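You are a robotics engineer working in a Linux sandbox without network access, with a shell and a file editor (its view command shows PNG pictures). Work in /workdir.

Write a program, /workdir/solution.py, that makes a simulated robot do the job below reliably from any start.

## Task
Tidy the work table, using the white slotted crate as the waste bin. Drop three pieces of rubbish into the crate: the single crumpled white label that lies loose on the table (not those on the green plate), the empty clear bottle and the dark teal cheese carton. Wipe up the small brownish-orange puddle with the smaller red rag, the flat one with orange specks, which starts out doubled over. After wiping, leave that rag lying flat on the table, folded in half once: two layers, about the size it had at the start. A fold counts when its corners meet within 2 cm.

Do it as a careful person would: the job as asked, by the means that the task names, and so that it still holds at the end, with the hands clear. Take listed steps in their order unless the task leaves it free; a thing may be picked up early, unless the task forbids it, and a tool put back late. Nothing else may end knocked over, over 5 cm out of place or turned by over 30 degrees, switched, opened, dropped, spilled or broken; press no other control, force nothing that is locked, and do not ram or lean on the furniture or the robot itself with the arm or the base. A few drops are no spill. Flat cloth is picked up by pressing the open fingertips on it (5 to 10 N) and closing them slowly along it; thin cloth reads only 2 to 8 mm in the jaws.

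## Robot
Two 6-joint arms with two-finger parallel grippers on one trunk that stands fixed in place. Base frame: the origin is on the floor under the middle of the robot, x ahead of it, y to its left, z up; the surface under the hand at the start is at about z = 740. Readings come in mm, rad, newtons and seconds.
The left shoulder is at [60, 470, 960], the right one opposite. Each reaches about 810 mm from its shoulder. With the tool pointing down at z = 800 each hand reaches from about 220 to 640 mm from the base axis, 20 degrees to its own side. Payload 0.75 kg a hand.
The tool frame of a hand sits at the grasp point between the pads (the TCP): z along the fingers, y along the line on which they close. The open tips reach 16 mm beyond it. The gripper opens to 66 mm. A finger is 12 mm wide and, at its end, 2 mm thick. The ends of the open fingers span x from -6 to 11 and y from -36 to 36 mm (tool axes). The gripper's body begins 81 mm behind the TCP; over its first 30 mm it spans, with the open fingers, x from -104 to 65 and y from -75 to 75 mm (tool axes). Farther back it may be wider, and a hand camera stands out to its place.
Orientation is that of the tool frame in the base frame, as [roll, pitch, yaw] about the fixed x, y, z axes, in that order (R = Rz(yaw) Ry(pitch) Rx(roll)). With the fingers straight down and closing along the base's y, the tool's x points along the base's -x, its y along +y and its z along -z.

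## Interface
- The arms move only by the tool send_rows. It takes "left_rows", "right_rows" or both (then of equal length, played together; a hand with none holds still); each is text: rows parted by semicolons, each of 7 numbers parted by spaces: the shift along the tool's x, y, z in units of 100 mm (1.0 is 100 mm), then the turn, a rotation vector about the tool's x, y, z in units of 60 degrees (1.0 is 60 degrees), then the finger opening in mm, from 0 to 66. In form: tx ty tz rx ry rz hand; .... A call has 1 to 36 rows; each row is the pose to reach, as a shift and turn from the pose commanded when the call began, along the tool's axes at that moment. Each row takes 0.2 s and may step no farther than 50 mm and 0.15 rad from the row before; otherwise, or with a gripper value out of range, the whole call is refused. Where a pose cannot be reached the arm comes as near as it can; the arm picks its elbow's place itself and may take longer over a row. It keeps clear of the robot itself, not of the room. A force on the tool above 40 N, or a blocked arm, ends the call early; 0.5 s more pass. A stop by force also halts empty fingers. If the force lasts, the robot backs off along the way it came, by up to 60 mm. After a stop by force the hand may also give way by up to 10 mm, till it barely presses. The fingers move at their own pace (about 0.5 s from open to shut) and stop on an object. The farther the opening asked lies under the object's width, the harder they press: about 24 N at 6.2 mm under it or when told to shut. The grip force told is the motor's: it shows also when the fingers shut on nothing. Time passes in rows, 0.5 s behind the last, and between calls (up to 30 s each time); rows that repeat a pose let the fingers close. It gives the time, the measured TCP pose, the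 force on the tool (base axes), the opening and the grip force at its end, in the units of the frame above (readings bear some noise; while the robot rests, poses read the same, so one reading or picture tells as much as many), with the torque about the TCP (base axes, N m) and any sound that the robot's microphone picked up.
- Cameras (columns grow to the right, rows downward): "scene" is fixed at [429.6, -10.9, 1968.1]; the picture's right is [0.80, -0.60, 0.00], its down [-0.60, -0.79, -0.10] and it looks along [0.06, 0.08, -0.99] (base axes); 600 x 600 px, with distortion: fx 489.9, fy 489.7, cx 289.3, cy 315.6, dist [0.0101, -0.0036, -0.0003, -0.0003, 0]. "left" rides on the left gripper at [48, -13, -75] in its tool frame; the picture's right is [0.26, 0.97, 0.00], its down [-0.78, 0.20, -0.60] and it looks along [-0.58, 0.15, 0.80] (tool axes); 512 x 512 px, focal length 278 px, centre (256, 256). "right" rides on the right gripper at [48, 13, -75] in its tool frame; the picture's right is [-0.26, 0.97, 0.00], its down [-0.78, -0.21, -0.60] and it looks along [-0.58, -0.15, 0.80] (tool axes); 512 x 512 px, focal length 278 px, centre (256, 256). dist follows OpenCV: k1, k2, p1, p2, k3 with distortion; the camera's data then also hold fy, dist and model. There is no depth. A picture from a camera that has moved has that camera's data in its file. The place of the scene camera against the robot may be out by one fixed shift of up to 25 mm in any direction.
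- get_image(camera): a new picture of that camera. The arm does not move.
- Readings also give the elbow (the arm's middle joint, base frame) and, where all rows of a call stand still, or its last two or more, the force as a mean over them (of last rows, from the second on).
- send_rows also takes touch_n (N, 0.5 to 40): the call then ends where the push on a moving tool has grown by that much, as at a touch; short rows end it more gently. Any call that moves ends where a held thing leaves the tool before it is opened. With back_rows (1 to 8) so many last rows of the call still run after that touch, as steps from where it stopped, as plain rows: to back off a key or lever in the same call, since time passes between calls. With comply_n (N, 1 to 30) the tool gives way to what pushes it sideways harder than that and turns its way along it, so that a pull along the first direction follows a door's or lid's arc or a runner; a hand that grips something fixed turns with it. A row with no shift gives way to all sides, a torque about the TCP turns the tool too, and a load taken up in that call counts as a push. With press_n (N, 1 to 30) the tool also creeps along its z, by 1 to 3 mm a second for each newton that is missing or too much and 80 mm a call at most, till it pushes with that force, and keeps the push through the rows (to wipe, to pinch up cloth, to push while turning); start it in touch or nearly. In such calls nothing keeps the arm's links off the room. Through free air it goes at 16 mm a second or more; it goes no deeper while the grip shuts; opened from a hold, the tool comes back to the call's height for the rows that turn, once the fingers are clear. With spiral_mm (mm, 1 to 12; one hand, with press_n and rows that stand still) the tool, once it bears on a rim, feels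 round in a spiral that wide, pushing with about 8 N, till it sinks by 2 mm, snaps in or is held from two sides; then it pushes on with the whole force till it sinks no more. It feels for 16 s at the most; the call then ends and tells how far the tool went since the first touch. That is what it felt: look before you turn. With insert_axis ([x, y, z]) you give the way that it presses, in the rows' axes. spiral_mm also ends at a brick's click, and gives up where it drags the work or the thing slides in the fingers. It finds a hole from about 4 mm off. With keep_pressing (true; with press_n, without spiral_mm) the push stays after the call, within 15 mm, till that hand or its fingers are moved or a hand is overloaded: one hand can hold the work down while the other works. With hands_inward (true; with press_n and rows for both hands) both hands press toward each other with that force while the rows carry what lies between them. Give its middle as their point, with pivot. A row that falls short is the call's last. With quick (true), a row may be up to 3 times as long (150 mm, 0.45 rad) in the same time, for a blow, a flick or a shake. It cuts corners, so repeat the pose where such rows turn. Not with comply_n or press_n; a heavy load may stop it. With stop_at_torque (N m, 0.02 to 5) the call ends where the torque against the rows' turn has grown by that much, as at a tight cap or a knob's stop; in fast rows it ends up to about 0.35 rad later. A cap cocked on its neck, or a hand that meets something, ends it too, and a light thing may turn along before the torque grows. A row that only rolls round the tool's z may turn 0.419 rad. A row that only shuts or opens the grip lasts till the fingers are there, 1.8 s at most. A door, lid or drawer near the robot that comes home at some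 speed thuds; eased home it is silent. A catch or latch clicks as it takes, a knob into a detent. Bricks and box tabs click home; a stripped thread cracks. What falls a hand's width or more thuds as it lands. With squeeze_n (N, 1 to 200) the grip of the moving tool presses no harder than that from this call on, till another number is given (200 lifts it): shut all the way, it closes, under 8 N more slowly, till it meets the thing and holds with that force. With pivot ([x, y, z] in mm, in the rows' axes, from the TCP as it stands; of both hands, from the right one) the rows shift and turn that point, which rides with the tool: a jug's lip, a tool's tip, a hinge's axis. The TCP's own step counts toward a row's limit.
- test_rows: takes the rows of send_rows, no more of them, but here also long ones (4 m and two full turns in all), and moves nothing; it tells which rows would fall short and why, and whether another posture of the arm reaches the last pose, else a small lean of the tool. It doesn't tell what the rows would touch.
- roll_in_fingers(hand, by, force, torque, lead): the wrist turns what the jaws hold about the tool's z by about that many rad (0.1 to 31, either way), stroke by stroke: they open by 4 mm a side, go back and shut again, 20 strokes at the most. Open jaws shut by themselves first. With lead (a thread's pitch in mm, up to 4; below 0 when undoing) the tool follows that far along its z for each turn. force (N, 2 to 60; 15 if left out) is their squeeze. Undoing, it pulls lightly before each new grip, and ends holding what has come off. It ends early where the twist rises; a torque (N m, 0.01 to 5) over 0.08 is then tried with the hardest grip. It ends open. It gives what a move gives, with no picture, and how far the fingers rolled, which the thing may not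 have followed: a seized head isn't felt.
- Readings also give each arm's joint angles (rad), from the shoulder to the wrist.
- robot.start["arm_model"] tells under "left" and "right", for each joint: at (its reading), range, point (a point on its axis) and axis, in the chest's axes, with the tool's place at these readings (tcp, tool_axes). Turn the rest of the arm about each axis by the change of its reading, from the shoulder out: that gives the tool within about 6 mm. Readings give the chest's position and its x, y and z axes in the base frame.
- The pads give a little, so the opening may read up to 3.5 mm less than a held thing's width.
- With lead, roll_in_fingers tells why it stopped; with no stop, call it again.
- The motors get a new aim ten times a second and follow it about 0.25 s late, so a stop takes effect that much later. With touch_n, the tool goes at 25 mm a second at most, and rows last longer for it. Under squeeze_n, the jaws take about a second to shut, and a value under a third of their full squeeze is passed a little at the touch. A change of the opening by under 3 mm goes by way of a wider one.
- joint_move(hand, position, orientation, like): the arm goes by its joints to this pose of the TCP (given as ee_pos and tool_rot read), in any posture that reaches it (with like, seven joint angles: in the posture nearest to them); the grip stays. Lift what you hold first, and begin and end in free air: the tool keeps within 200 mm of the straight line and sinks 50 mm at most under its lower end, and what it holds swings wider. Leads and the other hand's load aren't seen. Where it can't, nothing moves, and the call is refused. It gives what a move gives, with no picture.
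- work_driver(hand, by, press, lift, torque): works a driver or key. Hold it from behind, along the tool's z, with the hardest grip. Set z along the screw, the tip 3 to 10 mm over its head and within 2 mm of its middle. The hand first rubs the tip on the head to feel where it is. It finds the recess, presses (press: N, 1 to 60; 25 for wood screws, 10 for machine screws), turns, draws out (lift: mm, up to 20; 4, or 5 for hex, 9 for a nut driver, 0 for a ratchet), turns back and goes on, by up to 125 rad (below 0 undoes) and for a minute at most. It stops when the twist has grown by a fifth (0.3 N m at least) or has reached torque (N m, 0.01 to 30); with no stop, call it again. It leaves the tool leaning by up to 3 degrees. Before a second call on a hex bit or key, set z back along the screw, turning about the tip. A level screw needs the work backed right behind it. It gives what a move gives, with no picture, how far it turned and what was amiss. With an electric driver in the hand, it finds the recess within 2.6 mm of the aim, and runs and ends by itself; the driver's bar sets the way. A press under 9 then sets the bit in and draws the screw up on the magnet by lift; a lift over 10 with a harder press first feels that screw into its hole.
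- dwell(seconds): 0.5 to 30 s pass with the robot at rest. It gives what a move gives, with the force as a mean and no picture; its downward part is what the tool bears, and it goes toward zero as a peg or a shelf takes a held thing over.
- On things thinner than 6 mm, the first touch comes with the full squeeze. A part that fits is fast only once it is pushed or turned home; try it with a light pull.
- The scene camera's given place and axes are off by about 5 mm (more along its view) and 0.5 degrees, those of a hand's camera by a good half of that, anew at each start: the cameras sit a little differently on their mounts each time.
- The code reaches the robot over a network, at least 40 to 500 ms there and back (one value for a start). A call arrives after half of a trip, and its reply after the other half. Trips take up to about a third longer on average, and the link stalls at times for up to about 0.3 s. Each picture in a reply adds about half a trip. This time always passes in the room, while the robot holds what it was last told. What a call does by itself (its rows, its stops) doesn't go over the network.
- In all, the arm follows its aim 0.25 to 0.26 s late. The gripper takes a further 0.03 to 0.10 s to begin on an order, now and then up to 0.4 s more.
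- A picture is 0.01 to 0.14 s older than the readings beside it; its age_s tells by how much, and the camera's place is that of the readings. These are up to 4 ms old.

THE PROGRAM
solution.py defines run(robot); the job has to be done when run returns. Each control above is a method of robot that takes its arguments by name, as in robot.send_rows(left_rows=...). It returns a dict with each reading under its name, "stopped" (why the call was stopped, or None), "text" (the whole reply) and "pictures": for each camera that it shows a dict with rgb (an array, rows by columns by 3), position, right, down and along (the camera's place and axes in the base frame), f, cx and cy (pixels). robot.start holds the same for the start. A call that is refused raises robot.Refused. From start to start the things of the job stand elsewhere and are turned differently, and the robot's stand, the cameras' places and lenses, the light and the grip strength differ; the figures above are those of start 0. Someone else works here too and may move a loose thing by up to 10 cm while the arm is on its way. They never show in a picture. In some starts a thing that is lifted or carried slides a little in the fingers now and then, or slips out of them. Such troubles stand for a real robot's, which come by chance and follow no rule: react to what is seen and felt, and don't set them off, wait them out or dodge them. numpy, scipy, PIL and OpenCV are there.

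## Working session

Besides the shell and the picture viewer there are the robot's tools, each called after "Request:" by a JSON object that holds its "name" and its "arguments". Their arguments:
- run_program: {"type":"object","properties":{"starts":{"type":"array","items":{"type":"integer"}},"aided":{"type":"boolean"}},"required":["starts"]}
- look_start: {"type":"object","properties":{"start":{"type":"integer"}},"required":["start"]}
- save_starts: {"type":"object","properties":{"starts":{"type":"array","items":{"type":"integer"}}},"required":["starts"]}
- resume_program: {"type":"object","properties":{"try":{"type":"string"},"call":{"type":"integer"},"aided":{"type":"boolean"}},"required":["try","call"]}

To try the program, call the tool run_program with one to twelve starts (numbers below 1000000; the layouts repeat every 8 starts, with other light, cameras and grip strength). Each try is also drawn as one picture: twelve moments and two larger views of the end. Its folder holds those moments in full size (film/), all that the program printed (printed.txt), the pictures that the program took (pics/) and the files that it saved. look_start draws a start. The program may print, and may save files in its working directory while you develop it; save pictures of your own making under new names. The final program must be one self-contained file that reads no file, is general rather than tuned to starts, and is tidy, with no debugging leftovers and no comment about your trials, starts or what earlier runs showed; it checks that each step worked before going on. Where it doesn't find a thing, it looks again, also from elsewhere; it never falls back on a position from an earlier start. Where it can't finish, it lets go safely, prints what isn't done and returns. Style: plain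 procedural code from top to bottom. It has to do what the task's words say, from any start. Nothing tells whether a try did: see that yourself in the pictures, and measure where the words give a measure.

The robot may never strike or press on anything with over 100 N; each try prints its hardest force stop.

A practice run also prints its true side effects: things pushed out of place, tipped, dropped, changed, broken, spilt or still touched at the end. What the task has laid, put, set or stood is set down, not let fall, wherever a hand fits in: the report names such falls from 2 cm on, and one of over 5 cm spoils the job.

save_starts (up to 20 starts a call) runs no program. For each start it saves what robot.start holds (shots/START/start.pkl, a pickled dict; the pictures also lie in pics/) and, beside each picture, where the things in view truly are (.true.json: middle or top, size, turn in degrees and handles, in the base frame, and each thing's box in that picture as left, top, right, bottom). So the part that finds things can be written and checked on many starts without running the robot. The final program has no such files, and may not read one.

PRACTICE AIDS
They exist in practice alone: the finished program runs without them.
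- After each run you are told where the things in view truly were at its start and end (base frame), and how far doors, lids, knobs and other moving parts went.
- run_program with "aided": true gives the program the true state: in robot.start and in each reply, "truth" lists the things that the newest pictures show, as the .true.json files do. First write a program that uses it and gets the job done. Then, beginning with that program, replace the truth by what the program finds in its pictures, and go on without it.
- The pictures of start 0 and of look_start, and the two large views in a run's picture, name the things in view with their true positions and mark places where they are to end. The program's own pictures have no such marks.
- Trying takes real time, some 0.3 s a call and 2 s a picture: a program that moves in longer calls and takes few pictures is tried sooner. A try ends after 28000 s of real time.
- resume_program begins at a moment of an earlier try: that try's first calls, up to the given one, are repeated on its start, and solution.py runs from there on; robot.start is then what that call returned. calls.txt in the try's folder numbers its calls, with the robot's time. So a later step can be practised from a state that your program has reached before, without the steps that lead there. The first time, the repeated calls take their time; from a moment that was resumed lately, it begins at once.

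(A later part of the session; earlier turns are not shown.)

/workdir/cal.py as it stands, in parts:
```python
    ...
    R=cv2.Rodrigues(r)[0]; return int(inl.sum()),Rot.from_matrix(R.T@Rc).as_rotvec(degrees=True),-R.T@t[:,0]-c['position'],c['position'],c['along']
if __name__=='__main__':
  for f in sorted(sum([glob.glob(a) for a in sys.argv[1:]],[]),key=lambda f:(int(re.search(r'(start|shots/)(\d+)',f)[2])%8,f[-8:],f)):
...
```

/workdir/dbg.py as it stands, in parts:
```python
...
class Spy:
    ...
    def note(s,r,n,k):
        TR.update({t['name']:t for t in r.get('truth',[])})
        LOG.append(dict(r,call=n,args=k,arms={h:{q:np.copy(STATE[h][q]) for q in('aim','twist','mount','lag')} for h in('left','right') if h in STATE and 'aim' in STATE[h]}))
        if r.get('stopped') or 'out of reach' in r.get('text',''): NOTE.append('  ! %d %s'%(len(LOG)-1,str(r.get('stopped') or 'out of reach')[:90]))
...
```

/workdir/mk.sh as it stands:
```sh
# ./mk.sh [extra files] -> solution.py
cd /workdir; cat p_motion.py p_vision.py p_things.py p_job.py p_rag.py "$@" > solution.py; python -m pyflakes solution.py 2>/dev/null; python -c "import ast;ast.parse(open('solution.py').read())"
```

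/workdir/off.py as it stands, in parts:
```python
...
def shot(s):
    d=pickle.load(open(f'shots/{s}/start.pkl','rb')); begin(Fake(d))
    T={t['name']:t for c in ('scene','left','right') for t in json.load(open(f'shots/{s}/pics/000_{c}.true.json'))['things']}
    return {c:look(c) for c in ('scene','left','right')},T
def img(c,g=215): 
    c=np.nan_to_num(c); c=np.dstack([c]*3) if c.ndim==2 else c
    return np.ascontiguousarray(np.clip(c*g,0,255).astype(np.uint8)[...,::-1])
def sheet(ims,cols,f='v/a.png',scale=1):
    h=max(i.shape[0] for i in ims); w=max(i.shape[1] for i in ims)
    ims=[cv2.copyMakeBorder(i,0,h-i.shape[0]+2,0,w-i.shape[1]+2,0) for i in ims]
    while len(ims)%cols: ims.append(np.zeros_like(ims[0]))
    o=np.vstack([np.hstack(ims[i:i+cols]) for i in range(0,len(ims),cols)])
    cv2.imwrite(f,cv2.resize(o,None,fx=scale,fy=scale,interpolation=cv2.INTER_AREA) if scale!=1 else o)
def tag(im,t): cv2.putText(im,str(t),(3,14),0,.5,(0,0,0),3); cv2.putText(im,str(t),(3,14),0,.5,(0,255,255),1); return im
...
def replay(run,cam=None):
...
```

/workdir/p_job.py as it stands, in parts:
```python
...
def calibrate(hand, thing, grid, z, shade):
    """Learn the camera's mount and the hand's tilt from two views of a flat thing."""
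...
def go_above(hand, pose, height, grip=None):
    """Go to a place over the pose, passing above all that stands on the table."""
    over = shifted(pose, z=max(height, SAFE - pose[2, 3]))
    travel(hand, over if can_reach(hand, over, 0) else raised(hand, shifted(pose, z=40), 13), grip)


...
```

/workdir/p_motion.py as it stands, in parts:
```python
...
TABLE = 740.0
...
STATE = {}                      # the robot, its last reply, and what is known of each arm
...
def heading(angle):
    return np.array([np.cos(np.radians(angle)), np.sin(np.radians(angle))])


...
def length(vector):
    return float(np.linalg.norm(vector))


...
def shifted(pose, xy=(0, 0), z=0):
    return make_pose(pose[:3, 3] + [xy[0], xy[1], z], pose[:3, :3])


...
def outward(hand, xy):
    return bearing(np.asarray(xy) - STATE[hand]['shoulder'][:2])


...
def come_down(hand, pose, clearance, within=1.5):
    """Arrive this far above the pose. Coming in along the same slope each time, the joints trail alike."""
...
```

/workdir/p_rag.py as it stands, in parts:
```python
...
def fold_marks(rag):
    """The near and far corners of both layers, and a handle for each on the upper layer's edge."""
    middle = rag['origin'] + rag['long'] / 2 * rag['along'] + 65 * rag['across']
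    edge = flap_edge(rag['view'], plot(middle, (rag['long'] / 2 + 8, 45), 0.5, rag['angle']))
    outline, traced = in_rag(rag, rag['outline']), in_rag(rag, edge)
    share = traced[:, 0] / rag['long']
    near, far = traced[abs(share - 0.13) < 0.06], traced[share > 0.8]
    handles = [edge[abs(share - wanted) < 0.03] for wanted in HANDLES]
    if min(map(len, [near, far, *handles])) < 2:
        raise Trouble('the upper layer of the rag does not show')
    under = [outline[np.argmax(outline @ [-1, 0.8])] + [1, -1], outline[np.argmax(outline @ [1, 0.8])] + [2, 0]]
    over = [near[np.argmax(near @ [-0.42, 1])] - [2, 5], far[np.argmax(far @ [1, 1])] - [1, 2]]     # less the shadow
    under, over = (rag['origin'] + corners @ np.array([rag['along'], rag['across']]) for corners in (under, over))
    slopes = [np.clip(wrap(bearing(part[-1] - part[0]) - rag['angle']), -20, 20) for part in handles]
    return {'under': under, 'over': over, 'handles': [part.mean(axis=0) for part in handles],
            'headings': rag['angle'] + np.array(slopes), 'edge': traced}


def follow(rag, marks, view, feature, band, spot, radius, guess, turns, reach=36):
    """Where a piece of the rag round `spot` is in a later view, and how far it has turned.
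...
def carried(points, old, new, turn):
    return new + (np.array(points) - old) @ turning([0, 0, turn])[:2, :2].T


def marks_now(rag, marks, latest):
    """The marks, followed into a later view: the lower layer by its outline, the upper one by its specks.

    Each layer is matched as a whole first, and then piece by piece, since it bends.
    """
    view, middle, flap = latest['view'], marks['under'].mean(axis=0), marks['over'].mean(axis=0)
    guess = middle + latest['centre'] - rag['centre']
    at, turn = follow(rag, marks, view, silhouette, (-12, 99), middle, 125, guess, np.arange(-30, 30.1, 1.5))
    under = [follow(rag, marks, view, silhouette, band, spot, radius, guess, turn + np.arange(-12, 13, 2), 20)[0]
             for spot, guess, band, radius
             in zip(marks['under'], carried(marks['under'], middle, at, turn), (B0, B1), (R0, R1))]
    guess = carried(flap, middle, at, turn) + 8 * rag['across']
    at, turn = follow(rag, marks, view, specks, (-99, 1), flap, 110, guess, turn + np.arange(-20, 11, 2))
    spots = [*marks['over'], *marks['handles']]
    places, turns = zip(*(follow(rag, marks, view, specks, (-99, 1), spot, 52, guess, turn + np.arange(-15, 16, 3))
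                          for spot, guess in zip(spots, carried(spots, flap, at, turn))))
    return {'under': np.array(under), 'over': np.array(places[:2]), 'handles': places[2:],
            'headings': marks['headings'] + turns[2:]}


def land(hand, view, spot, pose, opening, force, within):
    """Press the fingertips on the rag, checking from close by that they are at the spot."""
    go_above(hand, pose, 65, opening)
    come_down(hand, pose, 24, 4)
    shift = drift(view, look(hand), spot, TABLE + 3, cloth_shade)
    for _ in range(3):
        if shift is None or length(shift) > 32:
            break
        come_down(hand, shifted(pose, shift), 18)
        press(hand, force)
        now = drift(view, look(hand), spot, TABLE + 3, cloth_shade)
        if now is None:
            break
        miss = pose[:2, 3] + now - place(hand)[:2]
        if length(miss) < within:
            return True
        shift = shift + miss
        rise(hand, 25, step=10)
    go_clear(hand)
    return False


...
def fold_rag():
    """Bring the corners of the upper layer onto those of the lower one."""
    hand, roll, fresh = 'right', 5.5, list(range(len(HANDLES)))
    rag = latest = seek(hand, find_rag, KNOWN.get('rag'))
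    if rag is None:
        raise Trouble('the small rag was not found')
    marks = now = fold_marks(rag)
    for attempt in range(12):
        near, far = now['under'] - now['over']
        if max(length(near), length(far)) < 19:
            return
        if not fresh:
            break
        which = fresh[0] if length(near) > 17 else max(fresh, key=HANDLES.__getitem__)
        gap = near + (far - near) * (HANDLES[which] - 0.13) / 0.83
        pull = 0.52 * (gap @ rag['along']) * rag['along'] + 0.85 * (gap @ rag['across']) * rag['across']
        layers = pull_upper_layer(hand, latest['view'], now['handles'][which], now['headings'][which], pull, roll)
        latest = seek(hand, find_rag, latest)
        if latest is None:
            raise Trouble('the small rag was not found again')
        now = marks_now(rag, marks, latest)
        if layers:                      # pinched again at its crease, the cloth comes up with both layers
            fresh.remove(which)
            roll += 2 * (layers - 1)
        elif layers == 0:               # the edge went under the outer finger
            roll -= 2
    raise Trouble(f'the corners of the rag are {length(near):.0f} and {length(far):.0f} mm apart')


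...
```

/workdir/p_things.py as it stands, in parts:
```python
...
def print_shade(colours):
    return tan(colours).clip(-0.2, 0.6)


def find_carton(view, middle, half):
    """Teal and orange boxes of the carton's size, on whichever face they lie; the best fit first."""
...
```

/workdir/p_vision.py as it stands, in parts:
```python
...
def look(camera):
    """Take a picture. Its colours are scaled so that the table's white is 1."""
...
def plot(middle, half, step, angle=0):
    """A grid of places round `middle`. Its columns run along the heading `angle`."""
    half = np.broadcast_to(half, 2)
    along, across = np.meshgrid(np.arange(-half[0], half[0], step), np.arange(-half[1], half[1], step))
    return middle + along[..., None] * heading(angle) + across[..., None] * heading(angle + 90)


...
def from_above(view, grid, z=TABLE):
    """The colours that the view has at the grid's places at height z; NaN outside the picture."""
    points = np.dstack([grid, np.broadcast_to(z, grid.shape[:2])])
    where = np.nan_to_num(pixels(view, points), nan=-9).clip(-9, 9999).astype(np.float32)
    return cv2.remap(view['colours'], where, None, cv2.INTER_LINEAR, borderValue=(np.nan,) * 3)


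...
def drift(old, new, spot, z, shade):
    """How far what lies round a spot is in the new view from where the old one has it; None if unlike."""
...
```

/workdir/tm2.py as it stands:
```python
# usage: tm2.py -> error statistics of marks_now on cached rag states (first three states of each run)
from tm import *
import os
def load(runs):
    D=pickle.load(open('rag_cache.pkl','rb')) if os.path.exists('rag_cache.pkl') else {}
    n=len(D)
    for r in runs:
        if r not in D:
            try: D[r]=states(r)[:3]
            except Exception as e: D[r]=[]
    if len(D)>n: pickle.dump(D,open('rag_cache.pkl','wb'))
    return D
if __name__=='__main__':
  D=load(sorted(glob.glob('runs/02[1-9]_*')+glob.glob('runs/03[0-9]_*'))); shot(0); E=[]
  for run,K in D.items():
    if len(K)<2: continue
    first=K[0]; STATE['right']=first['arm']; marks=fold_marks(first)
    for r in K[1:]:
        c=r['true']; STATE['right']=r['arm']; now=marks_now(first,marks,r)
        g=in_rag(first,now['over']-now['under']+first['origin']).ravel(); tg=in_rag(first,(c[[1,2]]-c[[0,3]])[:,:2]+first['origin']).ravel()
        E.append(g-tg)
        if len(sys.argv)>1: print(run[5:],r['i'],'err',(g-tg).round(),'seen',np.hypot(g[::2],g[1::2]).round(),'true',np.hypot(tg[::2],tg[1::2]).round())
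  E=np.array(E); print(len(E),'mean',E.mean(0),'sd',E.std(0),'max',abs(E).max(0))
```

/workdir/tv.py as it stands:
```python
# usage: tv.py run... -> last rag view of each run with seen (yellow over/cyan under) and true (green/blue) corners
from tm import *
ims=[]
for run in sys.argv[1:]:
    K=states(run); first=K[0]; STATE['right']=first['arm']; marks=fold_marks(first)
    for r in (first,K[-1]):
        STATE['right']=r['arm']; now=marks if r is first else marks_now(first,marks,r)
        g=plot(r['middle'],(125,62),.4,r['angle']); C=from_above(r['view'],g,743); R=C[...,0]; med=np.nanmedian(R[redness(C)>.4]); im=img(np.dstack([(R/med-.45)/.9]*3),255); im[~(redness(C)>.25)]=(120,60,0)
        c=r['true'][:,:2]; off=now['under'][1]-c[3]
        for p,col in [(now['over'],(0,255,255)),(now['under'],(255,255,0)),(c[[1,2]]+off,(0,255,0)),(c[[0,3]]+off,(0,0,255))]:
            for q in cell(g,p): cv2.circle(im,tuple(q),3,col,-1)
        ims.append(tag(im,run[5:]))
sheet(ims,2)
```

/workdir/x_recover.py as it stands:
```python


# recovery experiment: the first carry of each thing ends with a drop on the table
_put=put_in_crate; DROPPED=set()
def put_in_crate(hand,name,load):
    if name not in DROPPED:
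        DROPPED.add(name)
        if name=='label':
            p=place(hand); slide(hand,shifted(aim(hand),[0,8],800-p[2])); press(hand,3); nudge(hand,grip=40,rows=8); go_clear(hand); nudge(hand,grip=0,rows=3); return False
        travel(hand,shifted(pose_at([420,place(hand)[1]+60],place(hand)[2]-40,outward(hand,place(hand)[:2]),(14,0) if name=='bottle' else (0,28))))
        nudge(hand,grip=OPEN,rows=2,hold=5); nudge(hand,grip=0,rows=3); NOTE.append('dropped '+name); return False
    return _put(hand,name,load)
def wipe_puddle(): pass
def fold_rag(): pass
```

```bash
cd /workdir && python3 - <<'E'
s=open('p_rag.py').read()
s=s.replace("""    under = [follow(rag, marks, view, silhouette, band, spot, radius, guess, turn + np.arange(-12, 13, 2), 20)[0]
             for spot, guess, band, radius
             in zip(marks['under'], carried(marks['under'], middle, at, turn), (B0, B1), (R0, R1))]
""","""    pieces = zip(((-40, 99), (26, 99)), marks['under'], (50, 105), carried(marks['under'], middle, at, turn))
    under = [follow(rag, marks, view, silhouette, *piece, turn + np.arange(-12, 13, 2), 20)[0] for piece in pieces]
""")
s=s.replace("- [2, 5], far[np.argmax(far @ [1, 1])] - [1, 2]]","- [4, 7], far[np.argmax(far @ [1, 1])] - [0, 3]]")
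s=s.replace("""    go_above(hand, pose, 65, opening)
    come_down(hand, pose, 24, 4)
    shift = drift(view, look(hand), spot, TABLE + 3, cloth_shade)
    for _ in range(3):
        if shift is None or length(shift) > 32:
            break
        come_down(hand, shifted(pose, shift), 18)
""","""    go_above(hand, pose, 65, opening)
    come_down(hand, pose, 24, 4)
    shift = drift(view, look(hand), spot, TABLE + 3, cloth_shade)
    creep = 2.5 * heading(outward(hand, spot))      # the soft arm slips outwards as it comes to bear
    for _ in range(3):
        if shift is None or length(shift) > 32:
            break
        come_down(hand, shifted(pose, shift - creep), 18)
""")
s=s.replace("        if length(miss) < within:\n            return True\n        shift = shift + miss","        if length(miss @ pose[:2, :2] * [0.5, 1]) < within:\n            return True\n        shift = shift + miss")
s=s.replace("if max(length(near), length(far)) < 19:","if length(near) < 18.5 and length(far) < 17:")
open('p_rag.py','w').write(s)
E
python3 tm2.py; ./mk.sh dbg.py x_recover.py
```

```text
25 mean [ 0.7  0.6 -0.1  0.4] sd [2.4 3.  2.6 2. ] max [8.1 8.8 6.3 4.3]
```

Request:
{"name": "run_program", "arguments": {"starts": [25,27,30,31], "aided": true}}

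```text
start 25: the program ran to its end; ended at 246 s after 152 calls; force stops 0; side effects: spoilt label on the floor; picture: runs/025_start25/film.png
truly, at the start (base frame, mm): crumpled label middle [360.0, 250.0, 742.0], its own corners [[342.0, 270.0, 740.0], [338.0, 233.0, 742.0], [378.0, 230.0, 742.0], [382.0, 266.0, 740.0]], 100% lying open; slotted crate middle [785.0, 295.0, 812.0], turned -91.0 degrees; empty bottle middle [426.0, 203.0, 817.0], turned -29.0 degrees; cheese carton middle [320.0, 150.0, 757.0], turned -90.0 degrees; small rag middle [380.0, 30.0, 742.0], its own corners [[278.0, 26.0, 740.0], [300.0, 30.0, 743.0], [465.0, -14.0, 744.0], [446.0, -42.0, 740.0]], 69% lying open; white work table top [587.0, -34.0, 740.0], turned -90.0 degrees; bottle cap middle [426.0, 203.0, 888.0], turned -29.0 degrees; glue cap middle [461.0, -221.0, 753.0], turned -57.0 degrees; paper label middle [526.0, -125.0, 750.0], its own corners [[505.0, -142.0, 756.0], [510.0, -103.0, 756.0], [548.0, -107.0, 746.0], [543.0, -147.0, 745.0]], 100% lying open; paper label middle [540.0, -102.0, 751.0], its own corners [[516.0, -91.0, 761.0], [552.0, -76.0, 752.0], [566.0, -113.0, 746.0], [528.0, -127.0, 749.0]], 100% lying open; paper label middle [542.0, -92.0, 751.0], its own corners [[557.0, -115.0, 745.0], [565.0, -76.0, 748.0], [528.0, -70.0, 762.0], [518.0, -107.0, 753.0]], 100% lying open; paper label middle [537.0, -156.0, 748.0], its own corners [[516.0, -138.0, 753.0], [520.0, -178.0, 753.0], [559.0, -174.0, 746.0], [554.0, -134.0, 743.0]], 100% lying open
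truly, at the end (base frame, mm): slotted crate middle [785.0, 295.0, 812.0], turned -91.0 degrees; empty bottle middle [702.0, 314.0, 769.0], turned 78.0 degrees; cheese carton middle [691.0, 233.0, 762.0], turned -4.0 degrees; small rag middle [380.0, 30.0, 742.0], its own corners [[278.0, 26.0, 740.0], [300.0, 30.0, 743.0], [465.0, -14.0, 744.0], [446.0, -42.0, 740.0]], 69% lying open; white work table top [587.0, -34.0, 740.0], turned -90.0 degrees; large rag middle [320.0, -470.0, 751.0], its own corners [[279.0, -373.0, 740.0], [336.0, -566.0, 740.0], [389.0, -546.0, 740.0], [337.0, -371.0, 740.0]], 43% lying open; paper strip middle [551.0, -381.0, 740.0], its own corners [[562.0, -374.0, 741.0], [522.0, -384.0, 740.0], [524.0, -391.0, 740.0], [578.0, -381.0, 741.0]], 100% lying open; glue cap middle [461.0, -221.0, 753.0], turned -57.0 degrees
TRUE [ 21.  -8.  13. -31.] = [23. 34.] top 751 open 0.69 calls 153 cpu 24

start 27: the program ran to its end; ended at 259 s after 147 calls; force stops 0; side effects: none; picture: runs/025_start27/film.png
truly, at the start (base frame, mm): crumpled label middle [360.0, 200.0, 742.0], its own corners [[342.0, 220.0, 740.0], [338.0, 183.0, 742.0], [378.0, 180.0, 742.0], [382.0, 216.0, 740.0]], 100% lying open; slotted crate middle [751.0, 328.0, 812.0], turned -99.0 degrees; empty bottle middle [443.0, 228.0, 817.0], turned -32.0 degrees; cheese carton middle [320.0, 100.0, 757.0], turned -90.0 degrees; small rag middle [380.0, -20.0, 742.0], its own corners [[278.0, -24.0, 740.0], [300.0, -20.0, 743.0], [465.0, -64.0, 744.0], [446.0, -92.0, 740.0]], 69% lying open; white work table top [587.0, -84.0, 740.0], turned -90.0 degrees; bottle cap middle [443.0, 228.0, 888.0], turned -32.0 degrees; paper label middle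 [526.0, -175.0, 750.0], its own corners [[505.0, -192.0, 756.0], [510.0, -153.0, 756.0], [548.0, -157.0, 746.0], [543.0, -197.0, 745.0]], 100% lying open; glue cap middle [461.0, -271.0, 753.0], turned -57.0 degrees; paper label middle [542.0, -142.0, 751.0], its own corners [[557.0, -165.0, 745.0], [565.0, -126.0, 748.0], [528.0, -120.0, 762.0], [518.0, -157.0, 753.0]], 100% lying open; paper label middle [540.0, -152.0, 751.0], its own corners [[516.0, -141.0, 761.0], [552.0, -126.0, 752.0], [566.0, -163.0, 746.0], [528.0, -177.0, 749.0]], 100% lying open; paper label middle [537.0, -206.0, 748.0], its own corners [[516.0, -188.0, 753.0], [520.0, -228.0, 753.0], [559.0, -224.0, 746.0], [554.0, -184.0, 743.0]], 100% lying open
truly, at the end (base frame, mm): crumpled label middle [353.0, 225.0, 745.0], its own corners [[336.0, 230.0, 742.0], [336.0, 218.0, 751.0], [361.0, 206.0, 744.0], [370.0, 240.0, 743.0]], 64% lying open; slotted crate middle [751.0, 328.0, 812.0], turned -99.0 degrees; empty bottle middle [625.0, 411.0, 769.0], turned -42.0 degrees; cheese carton middle [692.0, 295.0, 762.0], turned -15.0 degrees; small rag middle [380.0, -20.0, 742.0], its own corners [[278.0, -24.0, 740.0], [300.0, -20.0, 743.0], [465.0, -64.0, 744.0], [446.0, -92.0, 740.0]], 69% lying open; white work table top [587.0, -84.0, 740.0], turned -90.0 degrees; large rag middle [320.0, -520.0, 751.0], its own corners [[279.0, -423.0, 740.0], [336.0, -616.0, 740.0], [389.0, -596.0, 740.0], [337.0, -421.0, 740.0]], 43% lying open; paper strip middle [551.0, -431.0, 740.0], its own corners [[562.0, -424.0, 741.0], [522.0, -434.0, 740.0], [524.0, -441.0, 740.0], [578.0, -431.0, 741.0]], 100% lying open; glue cap middle [461.0, -271.0, 753.0], turned -57.0 degrees
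TRUE [ 21.  -8.  13. -31.] = [23. 34.] top 751 open 0.69 calls 148 cpu 23

start 30: the program ran to its end; ended at 307 s after 174 calls; force stops 0; side effects: none; picture: runs/025_start30/film.png
truly, at the start (base frame, mm): crumpled label middle [360.0, 250.0, 742.0], its own corners [[342.0, 270.0, 740.0], [338.0, 234.0, 742.0], [378.0, 230.0, 742.0], [382.0, 266.0, 740.0]], 100% lying open; slotted crate middle [762.0, 375.0, 812.0], turned 119.0 degrees; empty bottle middle [436.0, 212.0, 817.0], turned 24.0 degrees; cheese carton middle [320.0, 150.0, 757.0], turned -90.0 degrees; small rag middle [380.0, 30.0, 742.0], its own corners [[278.0, 26.0, 740.0], [300.0, 30.0, 743.0], [465.0, -14.0, 744.0], [446.0, -42.0, 740.0]], 69% lying open; white work table top [588.0, -33.0, 740.0], turned -90.0 degrees; bottle cap middle [436.0, 212.0, 888.0], turned 24.0 degrees; paper label middle [526.0, -125.0, 750.0], its own corners [[505.0, -142.0, 756.0], [510.0, -102.0, 756.0], [548.0, -107.0, 746.0], [543.0, -147.0, 745.0]], 100% lying open; paper label middle [542.0, -91.0, 751.0], its own corners [[557.0, -115.0, 745.0], [565.0, -76.0, 748.0], [528.0, -69.0, 762.0], [518.0, -107.0, 753.0]], 100% lying open; glue cap middle [461.0, -221.0, 753.0], turned -56.0 degrees; paper label middle [540.0, -101.0, 751.0], its own corners [[516.0, -91.0, 761.0], [552.0, -76.0, 752.0], [566.0, -112.0, 746.0], [528.0, -127.0, 749.0]], 100% lying open; paper label middle [537.0, -156.0, 748.0], its own corners [[516.0, -138.0, 753.0], [520.0, -178.0, 753.0], [559.0, -173.0, 746.0], [554.0, -134.0, 743.0]], 100% lying open; paper label middle [581.0, -65.0, 750.0], its own corners [[608.0, -57.0, 750.0], [573.0, -39.0, 759.0], [554.0, -73.0, 751.0], [589.0,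 -91.0, 743.0]], 100% lying open; paper label middle [565.0, -113.0, 745.0], its own corners [[575.0, -139.0, 744.0], [591.0, -102.0, 744.0], [554.0, -87.0, 749.0], [539.0, -124.0, 748.0]], 100% lying open; paper label middle [545.0, -168.0, 748.0], its own corners [[521.0, -154.0, 751.0], [531.0, -192.0, 753.0], [569.0, -183.0, 746.0], [559.0, -144.0, 745.0]], 100% lying open; paper label middle [554.0, -143.0, 745.0], its own corners [[566.0, -169.0, 744.0], [529.0, -155.0, 750.0], [543.0, -117.0, 746.0], [580.0, -132.0, 743.0]], 100% lying open
truly, at the end (base frame, mm): crumpled label middle [1116.0, -36.0, 734.0], its own corners [[1126.0, -26.0, 751.0], [1122.0, -51.0, 731.0], [1109.0, -25.0, 728.0], [1121.0, -24.0, 718.0]], 44% lying open; slotted crate middle [762.0, 375.0, 812.0], turned 119.0 degrees; empty bottle middle [829.0, 416.0, 769.0], turned 86.0 degrees; cheese carton middle [595.0, 357.0, 777.0], turned -36.0 degrees; small rag middle [380.0, 30.0, 742.0], its own corners [[278.0, 26.0, 740.0], [300.0, 30.0, 743.0], [465.0, -14.0, 744.0], [446.0, -42.0, 740.0]], 69% lying open; white work table top [588.0, -33.0, 740.0], turned -90.0 degrees; large rag middle [320.0, -470.0, 751.0], its own corners [[279.0, -373.0, 740.0], [336.0, -566.0, 740.0], [389.0, -545.0, 740.0], [337.0, -370.0, 740.0]], 43% lying open; paper strip middle [551.0, -381.0, 740.0], its own corners [[562.0, -374.0, 741.0], [522.0, -384.0, 740.0], [524.0, -390.0, 740.0], [578.0, -381.0, 741.0]], 100% lying open; glue cap middle [461.0, -221.0, 753.0], turned -56.0 degrees
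TRUE [ 21.  -8.  13. -31.] = [23. 34.] top 751 open 0.69 calls 175 cpu 28

start 31: the program ran to its end; ended at 330 s after 226 calls; force stops 1, the hardest at 40 N; side effects: none; picture: runs/025_start31/film.png
truly, at the start (base frame, mm): crumpled label middle [360.0, 200.0, 742.0], its own corners [[342.0, 220.0, 740.0], [338.0, 183.0, 742.0], [378.0, 180.0, 742.0], [382.0, 216.0, 740.0]], 100% lying open; slotted crate middle [760.0, 337.0, 812.0], turned -150.0 degrees; empty bottle middle [445.0, 132.0, 817.0], turned 116.0 degrees; cheese carton middle [320.0, 100.0, 757.0], turned -90.0 degrees; small rag middle [380.0, -20.0, 742.0], its own corners [[278.0, -24.0, 740.0], [300.0, -20.0, 743.0], [465.0, -64.0, 744.0], [446.0, -92.0, 740.0]], 69% lying open; white work table top [587.0, -84.0, 740.0], turned -90.0 degrees; bottle cap middle [445.0, 132.0, 888.0], turned 116.0 degrees; glue cap middle [461.0, -271.0, 753.0], turned -57.0 degrees; paper label middle [526.0, -175.0, 750.0], its own corners [[505.0, -192.0, 756.0], [510.0, -153.0, 756.0], [548.0, -157.0, 746.0], [543.0, -197.0, 745.0]], 100% lying open; paper label middle [542.0, -142.0, 751.0], its own corners [[557.0, -165.0, 745.0], [565.0, -126.0, 748.0], [528.0, -120.0, 762.0], [518.0, -157.0, 753.0]], 100% lying open; paper label middle [540.0, -152.0, 751.0], its own corners [[516.0, -141.0, 761.0], [552.0, -126.0, 752.0], [566.0, -163.0, 746.0], [528.0, -177.0, 749.0]], 100% lying open; paper label middle [537.0, -206.0, 748.0], its own corners [[516.0, -188.0, 753.0], [520.0, -228.0, 753.0], [559.0, -224.0, 746.0], [554.0, -184.0, 743.0]], 100% lying open; paper label middle [545.0, -219.0, 748.0], its own corners [[521.0, -204.0, 751.0], [531.0, -243.0, 753.0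], [569.0, -233.0, 746.0], [559.0, -194.0, 745.0]], 100% lying open; paper label middle [554.0, -193.0, 745.0], its own corners [[566.0, -219.0, 744.0], [529.0, -205.0, 750.0], [543.0, -168.0, 746.0], [580.0, -182.0, 743.0]], 100% lying open; paper label middle [565.0, -163.0, 745.0], its own corners [[575.0, -189.0, 744.0], [591.0, -152.0, 744.0], [554.0, -137.0, 749.0], [539.0, -174.0, 748.0]], 100% lying open; paper label middle [567.0, -169.0, 746.0], its own corners [[545.0, -187.0, 746.0], [585.0, -191.0, 744.0], [589.0, -151.0, 745.0], [549.0, -148.0, 749.0]], 100% lying open
truly, at the end (base frame, mm): slotted crate middle [760.0, 337.0, 812.0], turned -150.0 degrees; empty bottle middle [482.0, 323.0, 764.0], turned 142.0 degrees; cheese carton middle [340.0, 98.0, 769.0], turned -87.0 degrees; small rag middle [380.0, -20.0, 742.0], its own corners [[278.0, -24.0, 740.0], [300.0, -20.0, 743.0], [465.0, -64.0, 744.0], [446.0, -92.0, 740.0]], 69% lying open; white work table top [587.0, -84.0, 740.0], turned -90.0 degrees; large rag middle [320.0, -520.0, 751.0], its own corners [[279.0, -423.0, 740.0], [336.0, -616.0, 740.0], [389.0, -596.0, 740.0], [337.0, -421.0, 740.0]], 43% lying open; bottle cap middle [526.0, 379.0, 764.0], turned 142.0 degrees; paper strip middle [551.0, -431.0, 740.0], its own corners [[562.0, -424.0, 741.0], [522.0, -434.0, 740.0], [524.0, -441.0, 740.0], [578.0, -431.0, 741.0]], 100% lying open; glue cap middle [461.0, -271.0, 753.0], turned -57.0 degrees
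Not done: binning the label: the label was not found
Not done: binning the bottle: there is no room to take the bottle
Not done: binning the carton: the carton could not be carried to the crate
TRUE [ 21.  -8.  13. -31.] = [23. 34.] top 751 open 0.69 calls 227 cpu 26
```

```bash
cd /workdir; for s in 25 27 30 31; do echo == $s; awk '/locate_crate/{f=1} f' runs/025_start$s/note.txt | grep -v -E "crate_has_moved|locate_crate" | sed -n '2,$p' | cut -c1-150 | awk '/take_bottle/{exit} {print}'; done
```

```text
== 25
25 t36 seek(left find_label) -> {middle=[360.5 247. ] long=49.0 short=41.0 angle=180.0 z=743.0} [360 250 742]
25 t36 best_grip(left label) -> P[357. 254. 754.] z[ 23. -41. -88.] 61.20319397786858 
29 t44 label_shift() -> [4. 1.] 
38 t61 shut(left 6) -> None at [366.2 251.5 756.8] w 0.7 g 23.5
38 t61 take_label(left) -> arr at [366.2 251.5 756.8] w 0.7 g 23.5
54 t92 shows_in_crate(left find_label) -> True 
56 t94 seek(left find_bottle) -> {middle=[423.4 203.9] long=31.2 short=30.5 angle=63.4 z=897.0} [426 203 817]
56 t94 best_grip(left bottle) -> P[423. 204. 885.] z[   0.    0. -100.] 66.0 
65 t104 lower(left) -> True at [423.1 204.8 886.3] w 66.0 g 0.1
== 27
29 t47 seek(left find_label) -> {middle=[365.3 195.3] long=48.1 short=40.7 angle=176.2 z=743.0} [360 200 742]
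29 t47 best_grip(left label) -> P[362. 192. 755.] z[ 21.  18. -96.] 54.72934078498304 
33 t54 label_shift() -> [-11.5  -1.5] 
39 t67 shut(left 6) -> None at [353.2 186.8 755.6] w 1.5 g 27.8
39 t67 take_label(left) -> arr at [353.2 186.8 755.6] w 1.5 g 27.8
55 t105 shows_in_crate(left find_label) -> True 
57 t108 seek(left find_bottle) -> {middle=[448.5 225.1] long=29.2 short=29.2 angle=180.0 z=897.0} [443 228 817]
57 t108 best_grip(left bottle) -> P[448. 225. 885.] z[   0.    0. -100.] 66.0 
66 t119 lower(left) -> True at [446.3 221.1 885.5] w 66.0 g 0.2
== 30
25 t38 seek(left find_label) -> {middle=[363.5 247.6] long=49.6 short=41.3 angle=176.2 z=743.0} [360 250 742]
25 t38 best_grip(left label) -> P[360. 255. 754.] z[ 23. -48. -85.] 61.42959799632274 
29 t46 label_shift() -> [ 3.5 -3. ] 
35 t58 shut(left 6) -> None at [374.5 253.6 759.8] w 1.5 g 28.9
35 t58 take_label(left) -> arr at [374.5 253.6 759.8] w 1.5 g 28.9
51 t89 shows_in_crate(left find_label) -> False 
53 t92 seek(left find_label) -> {middle=[381.3 254.3] long=45.0 short=43.0 angle=90.0 z=743.0} [376 253 743]
53 t92 best_grip(left label) -> P[377. 262. 754.] z[ 26. -46. -85.] 45.64101615137753 
59 t103 label_shift() -> [ 4. -3.] 
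  ! 65 stopped in row 6 (left hand): the held thing left the tool; the commanded pose is now the 
68 t126 shut(left 6) -> None at [395.1 259.4 759.5] w 1.5 g 3.0
68 t126 take_label(left) -> arr at [395.1 259.4 759.5] w 1.5 g 3.0
71 t130 pose_in_crate(left) -> P[744. 327. 766.] z[ 62. -13. -78.] 
81 t157 put_in_crate(left label) -> True [1116  -36  734]
83 t158 shows_in_crate(left find_label) -> False 
85 t161 seek(left find_bottle) -> {middle=[438.9 213.9] long=31.5 short=30.8 angle=90.0 z=897.0} [436 212 817]
85 t161 best_grip(left bottle) -> P[439. 214. 885.] z[   0.    0. -100.] 66.0 
92 t169 lower(left) -> True at [439.9 211.2 885.2] w 66.1 g 0.0
== 31
31 t46 seek(left find_label) -> {middle=[327.1 200.4] long=47.2 short=41.2 angle=177.1 z=743.0} [360 200 742]
31 t46 best_grip(left label) -> P[327. 200. 756.] z[   0.    0. -100.] 57.85505082155626 
35 t52 label_shift() -> [19.  2.] 
41 t69 shut(left 6) -> None at [349.3 197.9 757. ] w 0.0 g 14.7
41 t69 take_label(left) -> arr at [349.3 197.9 757. ] w 0.0 g 14.7
89 t124 seek(left find_label) -> None [-244 1890  748]
95 t132 seek(left find_bottle) -> {middle=[424.3 133.3] long=31.3 short=30.4 angle=76.0 z=897.0} [445 132 817]
95 t132 best_grip(left bottle) -> P[424. 133. 885.] z[   0.    0. -100.] 66.0 
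104 t142 lower(left) -> True at [436.6 130.3 885.8] w 65.6 g 0.0
```

```bash
cd /workdir && cat > ll.py <<'E'
# usage: ll.py run a b [thing] -> left-hand log lines with the truth of a thing
import pickle,sys,numpy as np
np.set_printoptions(suppress=True,precision=1,linewidth=200)
L=pickle.load(open(sys.argv[1]+'/log.pkl','rb')); h='left'; name=sys.argv[4] if len(sys.argv)>4 else 'crumpled label'
for i in range(int(sys.argv[2]),min(len(L),int(sys.argv[3])+1)):
    r=L[i]; t=[t for t in r.get('truth',[]) if t['name']==name]
    T='%s top %d %s'%(np.array(t[0]['centre']).astype(int),t[0]['top_z'],t[0].get('lies_open','')) if t else '-'
    if r['call']=='get_image': continue
    a={k[:5]:v for k,v in r['args'].items() if 'rows' not in k and k!='insert_axis'}; n=r['args'].get(h+'_rows','').count(';')+1
    print(i,'n%d'%n,*a.values(),np.array(r[h+'_ee_pos']),'F',np.array(r[h+'_contact_force']).astype(int),'w',r[h+'_grip_width'],'g',int(r[h+'_grip_force']),T,(r['stopped'] or '')[11:45])
E
echo 25; python3 ll.py runs/025_start25 32 50; echo 31; python3 ll.py runs/025_start31 36 43; echo 30; python3 ll.py runs/025_start30 62 79; grep -E "calibrate|seek" runs/025_start31/note.txt | head -5 | cut -c1-140;  grep calibrate runs/022_start7/note.txt runs/025_*/note.txt
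```

```text
25
32 n4 [362.4 252.2 779. ] F [-7  5  7] w 61.1 g 0 [360 250 742] top 744 1.0 
33 n2 [357.8 265.5 811.2] F [ 9 -6 -7] w 61.1 g 0 [360 250 742] top 744 1.0 
34 n4 [361.3 254.6 779.6] F [-6  5  6] w 61.1 g 0 [360 250 742] top 744 1.0 
35 n8 6 [362.  253.5 758.2] F [-6  3  8] w 61.1 g 0 [360 250 742] top 744 1.0 
36 n8 6 [364.4 253.2 756.7] F [-8  6 12] w 60.7 g 0 [360 250 742] top 744 1.0 
37 n8 6 [364.6 253.1 756.6] F [-9  7 12] w 60.4 g 0 [360 250 742] top 744 1.0 
38 n11 6 [366.2 251.5 756.8] F [-1  0  3] w 0.7 g 23 [355 258 750] top 764 0.4 
39 n1 [366.3 251.3 756.8] F [-11   8  12] w 0.7 g 23 [355 258 750] top 764 0.41 
40 n5 [366.4 253.  794.1] F [  9  -4 -10] w 0.7 g 22 [356 259 788] top 801 0.41 
41 n8 [364.4 252.7 971.3] F [ 0 -3 -9] w 0.7 g 22 [356 260 965] top 979 0.37 
42 n6 [367.3 255.  815. ] F [ 2 -1  4] w 0.7 g 23 [358 261 808] top 822 0.39 
43 n8 3 [368.1 255.1 803.2] F [1 0 5] w 0.7 g 23 [358 261 797] top 810 0.4 
44 n8 3 [368.4 255.1 792.5] F [1 0 5] w 0.7 g 23 [358 261 786] top 800 0.4 
45 n8 3 [368.1 255.4 781.6] F [0 0 4] w 0.7 g 22 [358 261 775] top 789 0.4 
46 n8 3 [367.1 255.5 770.7] F [-3  0  5] w 0.7 g 23 [357 262 764] top 778 0.41 
47 n8 3 [366.6 256.4 758.9] F [-3  1  6] w 0.7 g 23 [356 262 752] top 766 0.4 
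48 n8 [367.6 256.3 759.2] F [1 0 1] w 39.9 g 0 [359 264 748] top 762 0.45 
49 n1 [367.2 255.6 758.3] F [-8  5  5] w 39.9 g 0 [359 264 748] top 762 0.45 
50 n5 [364.3 257.9 795.6] F [ 0  0 -8] w 39.9 g 0 [359 264 748] top 762 0.45 
31
36 n1 [323.8 203.5 831.3] F [  0   0 -10] w 58.1 g 0 [360 200 742] top 744 1.0 
37 n2 [345.3 214.8 823.5] F [ 1 -1  5] w 58.1 g 0 [360 200 742] top 744 1.0 
38 n4 [346.3 202.  778.4] F [-6  7  5] w 58.1 g 0 [360 200 742] top 744 1.0 
39 n8 6 [347.2 200.9 760.5] F [-9  7 18] w 58.9 g 2 [360 200 742] top 744 1.0 
40 n8 6 [347.2 200.8 760.5] F [-8  7 14] w 58.9 g 2 [360 200 742] top 744 1.0 
41 n11 6 [349.3 197.9 757. ] F [-3  3 12] w 0.0 g 14 [370 193 743] top 750 0.99 
42 n8 [355.1 193.8 759.8] F [ 5 -3 10] w 38.6 g 0 [362 204 743] top 748 0.94 
43 n1 [355.8 192.6 759.6] F [-12  12  17] w 40.2 g 3 [361 204 743] top 747 0.94 
30
62 n4 [381.3 260.  777.5] F [-8  6  6] w 46.0 g 0 [376 253 743] top 749 0.75 
63 n8 6 [384.  259.  759.8] F [-16   9  22] w 44.8 g 0 [376 255 745] top 752 0.73 
64 n8 6 [384.8 258.6 759.8] F [-6  2  8] w 46.0 g 0 [376 258 743] top 749 0.77 
65 n11 6 [391.3 261.8 759.6] F [ 1 -1  0] w 11.8 g 0 [379 276 744] top 753 0.57 row 6 (left hand): the held thing 
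66 n8 6 [394.  260.6 759.8] F [-1  4  6] w 11.8 g 0 [379 275 744] top 753 0.57 
67 n8 6 [395.4 260.5 759.8] F [-8  4 19] w 12.5 g 2 [379 275 744] top 753 0.56 
68 n11 6 [395.1 259.4 759.5] F [-2  1 12] w 1.5 g 3 [379 274 745] top 755 0.52 
69 n1 [395.1 259.2 759.4] F [-17  10  20] w 1.5 g 3 [379 274 745] top 755 0.52 
70 n5 [393.2 261.  791.6] F [ 11  -3 -10] w 1.5 g 2 [380 275 778] top 787 0.53 
71 n8 [392.8 261.7 968.9] F [ 0  1 -9] w 1.5 g 2 [383 271 957] top 967 0.51 
72 n20 [761.8 320.1 973.2] F [-27   6  -2] w 1.5 g 2 [772 312 992] top 1013 0.25 
74 n11 [743.6 325.5 792.2] F [-10   0   4] w 1.5 g 2 [758 317 806] top 825 0.29 
75 n8 3 [741.  326.7 766. ] F [-20   3   6] w 1.5 g 2 [756 318 779] top 798 0.29 
76 n8 3 [743.  326.3 759.6] F [-26   4  10] w 1.5 g 2 [758 317 773] top 792 0.29 
77 n8 3 [743.9 326.  759.6] F [-25   5  11] w 1.5 g 2 [758 317 773] top 792 0.31 
78 n9 [743.9 326.6 759.7] F [3 0 0] w 29.6 g 0 [880 378 811] top 831 0.25 
79 n3 [744.1 326.2 759.9] F [ 4 -1  0] w 47.9 g 0 [1084  -25 1007] top 1024 0.48 
7 t12 seek(left find_carton) -> {middle=[305.   90.1] long=122.2 short=56.2 angle=90.0 z=775.0} [320 100 757]
11 t16 calibrate(left) -> True [3.8 4.5 0.8] [-3.   1.7  2.9]
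13 t17 seek(left find_carton) -> {middle=[293.2 104.8] long=123.2 short=55.5 angle=91.0 z=775.0} [320 100 757]
21 t34 seek(left find_bottle) -> {middle=[426.9 134.3] long=32.2 short=31.5 angle=90.0 z=897.0} [445 132 817]
31 t46 seek(left find_label) -> {middle=[327.1 200.4] long=47.2 short=41.2 angle=177.1 z=743.0} [360 200 742]
runs/022_start7/note.txt:11 t18 calibrate(left) -> True [ 2.8 -6.1 -0.1] [-1.9 -0.9 -3.6]
runs/022_start7/note.txt:100 t203 calibrate(right) -> True [1.4 1.4 0. ] [ 0.6 -2.  -2.9]
runs/025_start25/note.txt:9 t12 calibrate(left) -> True [ 0.1 -1.4  0. ] [0. 0. 0.]
runs/025_start27/note.txt:11 t17 calibrate(left) -> True [ 3.  -0.1  0. ] [-7.7 -0.5  3.1]
runs/025_start30/note.txt:9 t13 calibrate(left) -> True [ 0.5 -3.1 -0. ] [-6.   0.6  2. ]
runs/025_start31/note.txt:11 t16 calibrate(left) -> True [3.8 4.5 0.8] [-3.   1.7  2.9]
```

```bash
cd /workdir && echo 25; python3 ll.py runs/025_start25 51 53; echo 31; python3 ll.py runs/025_start31 44 46; for s in 25 27 30 31; do echo == $s; awk '/take_bottle/{f=1} f' runs/025_start$s/note.txt | grep -v -E "crate_has_moved|locate_crate|lower\(|pose_in|dropped" | cut -c1-135 | head -$([ $s = 31 ] && echo 24 || echo 18) | grep -v "best_grip" ; done
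```

```text
25
51 n8 [366.8 255.5 972. ] F [ 1 -1 -9] w 39.9 g 0 [359 264 748] top 762 0.45 
52 n3 [367.3 256.  973.7] F [ 1 -1 -8] w 0.0 g 25 [359 264 748] top 762 0.45 
53 n20 [ 629.4  326.4 1071.9] F [-25   5 -11] w 66.0 g 0 [359 264 748] top 762 0.45 
31
44 n5 [350.7 197.3 788.9] F [-1  1 -9] w 39.7 g 0 [351 221 782] top 797 0.46 
45 n8 [353.4 194.6 966.9] F [ 1 -1 -9] w 39.7 g 0 [ 844 -283 1486] top 1503 0.41 
46 n11 [333.2 194.3 960.4] F [ 11 -10   0] w 65.6 g 0 [ -250 -1199  2145] top 2165 0.25 
== 25
66 t107 take_bottle(left) -> arr at [422.8 204.5 884.5] w 29.7 g 33.2
74 t118 shows_in_crate(left find_bottle) -> False 
82 t130 seek(left find_bottle) -> {middle=[289.6 303.7] long=31.8 short=17.6 angle=360.8 z=764.0} [362 300 764]
92 t144 take_bottle(left) -> arr at [297.9 300.6 766. ] w 29.7 g 32.4
102 t166 put_in_crate(left bottle) -> True [702 314 769]
104 t167 shows_in_crate(left find_bottle) -> False 
106 t172 seek(left find_carton) -> {middle=[317.6 148.9] long=120.9 short=55.8 angle=91.4 z=775.0} [320 150 757]
110 t178 drift() -> [4. 5.] 
114 t184 take_carton(left) -> arr at [323.1 149.9 765.8] w 57.4 g 32.4
122 t198 shows_in_crate(left find_carton) -> False 
130 t210 seek(left find_carton) -> {middle=[421.2 244.8] long=115.9 short=32.7 angle=112.2 z=798.0} [420 248 769]
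134 t216 drift() -> [-1.  5.] 
138 t222 take_carton(left) -> arr at [423.9 247.4 779.7] w 34.3 g 32.4
148 t240 put_in_crate(left carton) -> True [691 233 762]
150 t241 shows_in_crate(left find_carton) -> False 
== 27
67 t121 take_bottle(left) -> arr at [445.8 221.4 884.3] w 29.3 g 27.8
75 t134 shows_in_crate(left find_bottle) -> False 
79 t139 seek(left find_bottle) -> {middle=[454.8 283.8] long=30.0 short=28.5 angle=90.0 z=897.0} [449 285 817]
87 t150 take_bottle(left) -> arr at [454.1 280.9 885.2] w 29.7 g 28.1
97 t173 put_in_crate(left bottle) -> True [635 401 769]
99 t174 shows_in_crate(left find_bottle) -> True 
101 t180 seek(left find_carton) -> {middle=[323.8  94.3] long=126.4 short=55.7 angle=90.8 z=775.0} [320 100 757]
105 t186 drift() -> [-5.5 -4.5] 
111 t196 take_carton(left) -> arr at [320.6  84.1 767.4] w 57.4 g 28.4
119 t210 shows_in_crate(left find_carton) -> False 
123 t216 seek(left find_carton) -> {middle=[407.5 186. ] long=120.5 short=57.7 angle=119.7 z=775.0} [400 184 762]
127 t223 drift() -> [-4.5 -8. ] 
133 t232 take_carton(left) -> arr at [405.  175.4 765.5] w 57.6 g 27.3
143 t252 put_in_crate(left carton) -> True [692 295 762]
145 t254 shows_in_crate(left find_carton) -> True 
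== 30
93 t171 take_bottle(left) -> arr at [439.8 211.7 883.5] w 29.3 g 32.6
101 t184 shows_in_crate(left find_bottle) -> False 
109 t196 seek(left find_bottle) -> {middle=[272.1 271.5] long=33.0 short=18.4 angle=382.8 z=764.0} [335 297 764]
117 t209 take_bottle(left) -> arr at [278.8 272.5 765. ] w 29.3 g 32.4
127 t231 put_in_crate(left bottle) -> True [829 416 769]
129 t232 shows_in_crate(left find_bottle) -> False 
131 t237 seek(left find_carton) -> {middle=[324.6 153.2] long=123.0 short=56.2 angle=90.0 z=775.0} [320 150 757]
135 t243 drift() -> [-3.  -2.5] 
140 t251 take_carton(left) -> arr at [324.6 146.1 764.4] w 57.4 g 33.0
148 t263 shows_in_crate(left find_carton) -> False 
152 t270 seek(left find_carton) -> {middle=[415.  231.3] long=120.0 short=57.1 angle=121.9 z=775.0} [410 230 757]
156 t276 drift() -> [-2.5 -1.5] 
160 t282 take_carton(left) -> arr at [414.6 226.9 764.2] w 57.4 g 32.5
170 t301 put_in_crate(left carton) -> True [595 357 777]
172 t302 shows_in_crate(left find_carton) -> False 
== 31
105 t145 take_bottle(left) -> arr at [436.1 130.4 884. ] w 29.2 g 33.1
113 t157 shows_in_crate(left find_bottle) -> False 
121 t171 seek(left find_bottle) -> {middle=[490.1 330.8] long=32.3 short=17.8 angle=242.0 z=764.0} [470 272 764]
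129 t185 take_bottle(left) -> arr at [490.8 339.  764. ] w 31.6 g 32.9
  ! 132 stopped in row 10 (left hand): the held thing left the tool; the commanded pose is now the
132 t190 put_in_crate(left bottle) -> False [482 323 764]
134 t194 shows_in_crate(left find_bottle) -> False 
138 t200 seek(left find_bottle) -> {middle=[511.4 377.2] long=32.3 short=18.0 angle=423.0 z=764.0} [482 323 764]
144 t209 seek(left find_carton) -> {middle=[293.2 104.3] long=122.4 short=54.3 angle=90.8 z=775.0} [320 100 757]
150 t218 drift() -> [17.  -3.5] 
  ! 154 stopped in row 2 (left hand): the force on the tool passed its limit at 40 N (the readings
154 t223 take_carton(left) -> None at [324.8  96.9 772.6] w 65.9 g 0.2
160 t232 seek(left find_carton) -> {middle=[314.5 103.2] long=117.2 short=31.3 angle=93.5 z=798.0} [340  98 769]
166 t241 drift() -> None 
166 t241 take_carton(left) -> None at [314.7 102.6 845.6] w 65.9 g 0.2
172 t250 seek(left find_carton) -> {middle=[314.4 102.6] long=119.2 short=32.0 angle=93.7 z=798.0} [340  98 769]
176 t256 drift() -> None 
176 t256 take_carton(left) -> None at [314.3 104.  846.8] w 65.9 g 0.1
182 t264 seek(left find_carton) -> {middle=[314.3 102.4] long=119.3 short=32.0 angle=93.8 z=798.0} [340  98 769]
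```

```bash
cd /workdir && cat > tc.py <<'E'
# usage: tc.py -> cache the views round the left calibration of each run (cal_cache.pkl)
from off import *
import os
def load():
    D=pickle.load(open('cal_cache.pkl','rb')) if os.path.exists('cal_cache.pkl') else {}; n=len(D)
    for run in sorted(glob.glob('runs/02[0-9]_*')+glob.glob('runs/0[3-9][0-9]_*')):
        if run in D or not os.path.exists(run+'/note.txt'): continue
        N=[l for l in open(run+'/note.txt') if 'calibrate(left)' in l]
        if not N: D[run]=None; continue
        k=int(N[0].split()[0]); V=[]
        for i,v,T in replay(run,'left'):
            if i>k+14: break
            v=dict(v,colours=np.float16(v['colours'])); del v['whole']; V.append((i,v))
            if i<=k+2: arm={q:np.copy(x) for q,x in STATE['left'].items()}
        D[run]=dict(k=k,views=V,arm=arm,truth=T)
    if len(D)>n: pickle.dump(D,open('cal_cache.pkl','wb'))
    return {r:dict(d,views=[(i,dict(v,colours=np.float32(v['colours']))) for i,v in d['views']]) for r,d in D.items() if d}
if __name__=='__main__':
    D=load(); ims=[]; shot(0)
    for run in sys.argv[1:]:
        d=D[run]; STATE['left'].update(d['arm']); STATE['left']['twist']=np.eye(3)
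        V=[v for i,v in d['views'] if d['k']-4<=i<=d['k']]
        c=find_carton(V[0],np.array([320,120.]),200)[0]; g=plot(c['middle'],(85,55),.5,c['angle'])
        for v in V[1:]:
            C=from_above(v,g,775); ims+= [tag(img(C),run[5:]),img((print_shade(C)+.2)/.8,255)]
    sheet(ims,4,scale=.9)
E
python3 tc.py runs/025_start31 runs/022_start7 runs/025_start27; sed -n 1,60p cal.py
```

```text
import cv2,numpy as np,glob,json,sys,re
from scipy.spatial.transform import Rotation as Rot
np.set_printoptions(suppress=True,precision=1,linewidth=200)
im=cv2.imread('runs/010_start8/pics/048_left.png')
C=(np.array([(186,60),(720,250),(386,975),(77,913)])+0.5)/3-0.5+[140,0]
W=np.array([(-29,61),(29,61),(29,-61),(-29,-61)],float)
H=cv2.getPerspectiveTransform(np.float32(C),np.float32((W*[1,-1]+[29,61])*3)); ref=cv2.warpPerspective(im,H,(174,366),flags=cv2.INTER_CUBIC)
gref=cv2.cvtColor(ref,cv2.COLOR_BGR2GRAY); sift=cv2.SIFT_create(contrastThreshold=0.02); k0,d0=sift.detectAndCompute(gref,None)
def solve(f,cxy):
    c={k:np.array(v) for k,v in json.load(open(f[:-4]+'.json')).items()}; g=cv2.imread(f,0)
    Rc=np.array([c['right'],c['down'],c['along']]); K=np.array([[c['f'],0,c['cx']-.5],[0,c['f'],c['cy']-.5],[0,0,1]])
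    A=np.array([[1/3,0,cxy[0]-29-40],[0,-1/3,cxy[1]+61+40],[0,0,1]]); G=K@np.c_[Rc[:,:2],Rc@([0,0,775]-c['position'])]@A
    o=cv2.warpPerspective(g,G,(414,606),flags=cv2.INTER_CUBIC|cv2.WARP_INVERSE_MAP)
    k,d=sift.detectAndCompute(o,None)
    if d is None or len(k)<10: return
    m=[a for a,b in cv2.BFMatcher().knnMatch(d0,d,k=2) if a.distance<0.8*b.distance]
    if len(m)<8: return
    h,inl=cv2.findHomography(np.float32([k0[a.queryIdx].pt for a in m]),np.float32([k[a.trainIdx].pt for a in m]),cv2.RANSAC,2.5)
    if h is None or inl.sum()<10: return
    p=np.float32([k0[a.queryIdx].pt for a in m])[inl[:,0]>0]; q=np.float32([k[a.trainIdx].pt for a in m])[inl[:,0]>0]
    uv=cv2.perspectiveTransform(q[None].astype(float),G)[0]; P=np.c_[p[:,0]/3-29+cxy[0],61-p[:,1]/3+cxy[1],np.full(len(p),775)]
    ok,r,t=cv2.solvePnP(P,uv,K,None,cv2.Rodrigues(Rc)[0],(-Rc@c['position'])[:,None].copy(),True)
    R=cv2.Rodrigues(r)[0]; return int(inl.sum()),Rot.from_matrix(R.T@Rc).as_rotvec(degrees=True),-R.T@t[:,0]-c['position'],c['position'],c['along']
if __name__=='__main__':
  for f in sorted(sum([glob.glob(a) for a in sys.argv[1:]],[]),key=lambda f:(int(re.search(r'(start|shots/)(\d+)',f)[2])%8,f[-8:],f)):
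    s=int(re.search(r'(start|shots/)(\d+)',f)[2]); r=solve(f,(320,100+[0,50,50,0,150,0,50,0][s%8]))
    if r and r[0]>=15: print(s%8,f.replace('/pics','')[5:-4],r[0],'rot',r[1],'dp',r[2].round().astype(int),'at',r[3].astype(int),'look',int(np.degrees(np.arctan2(r[4][1],r[4][0]))))
```

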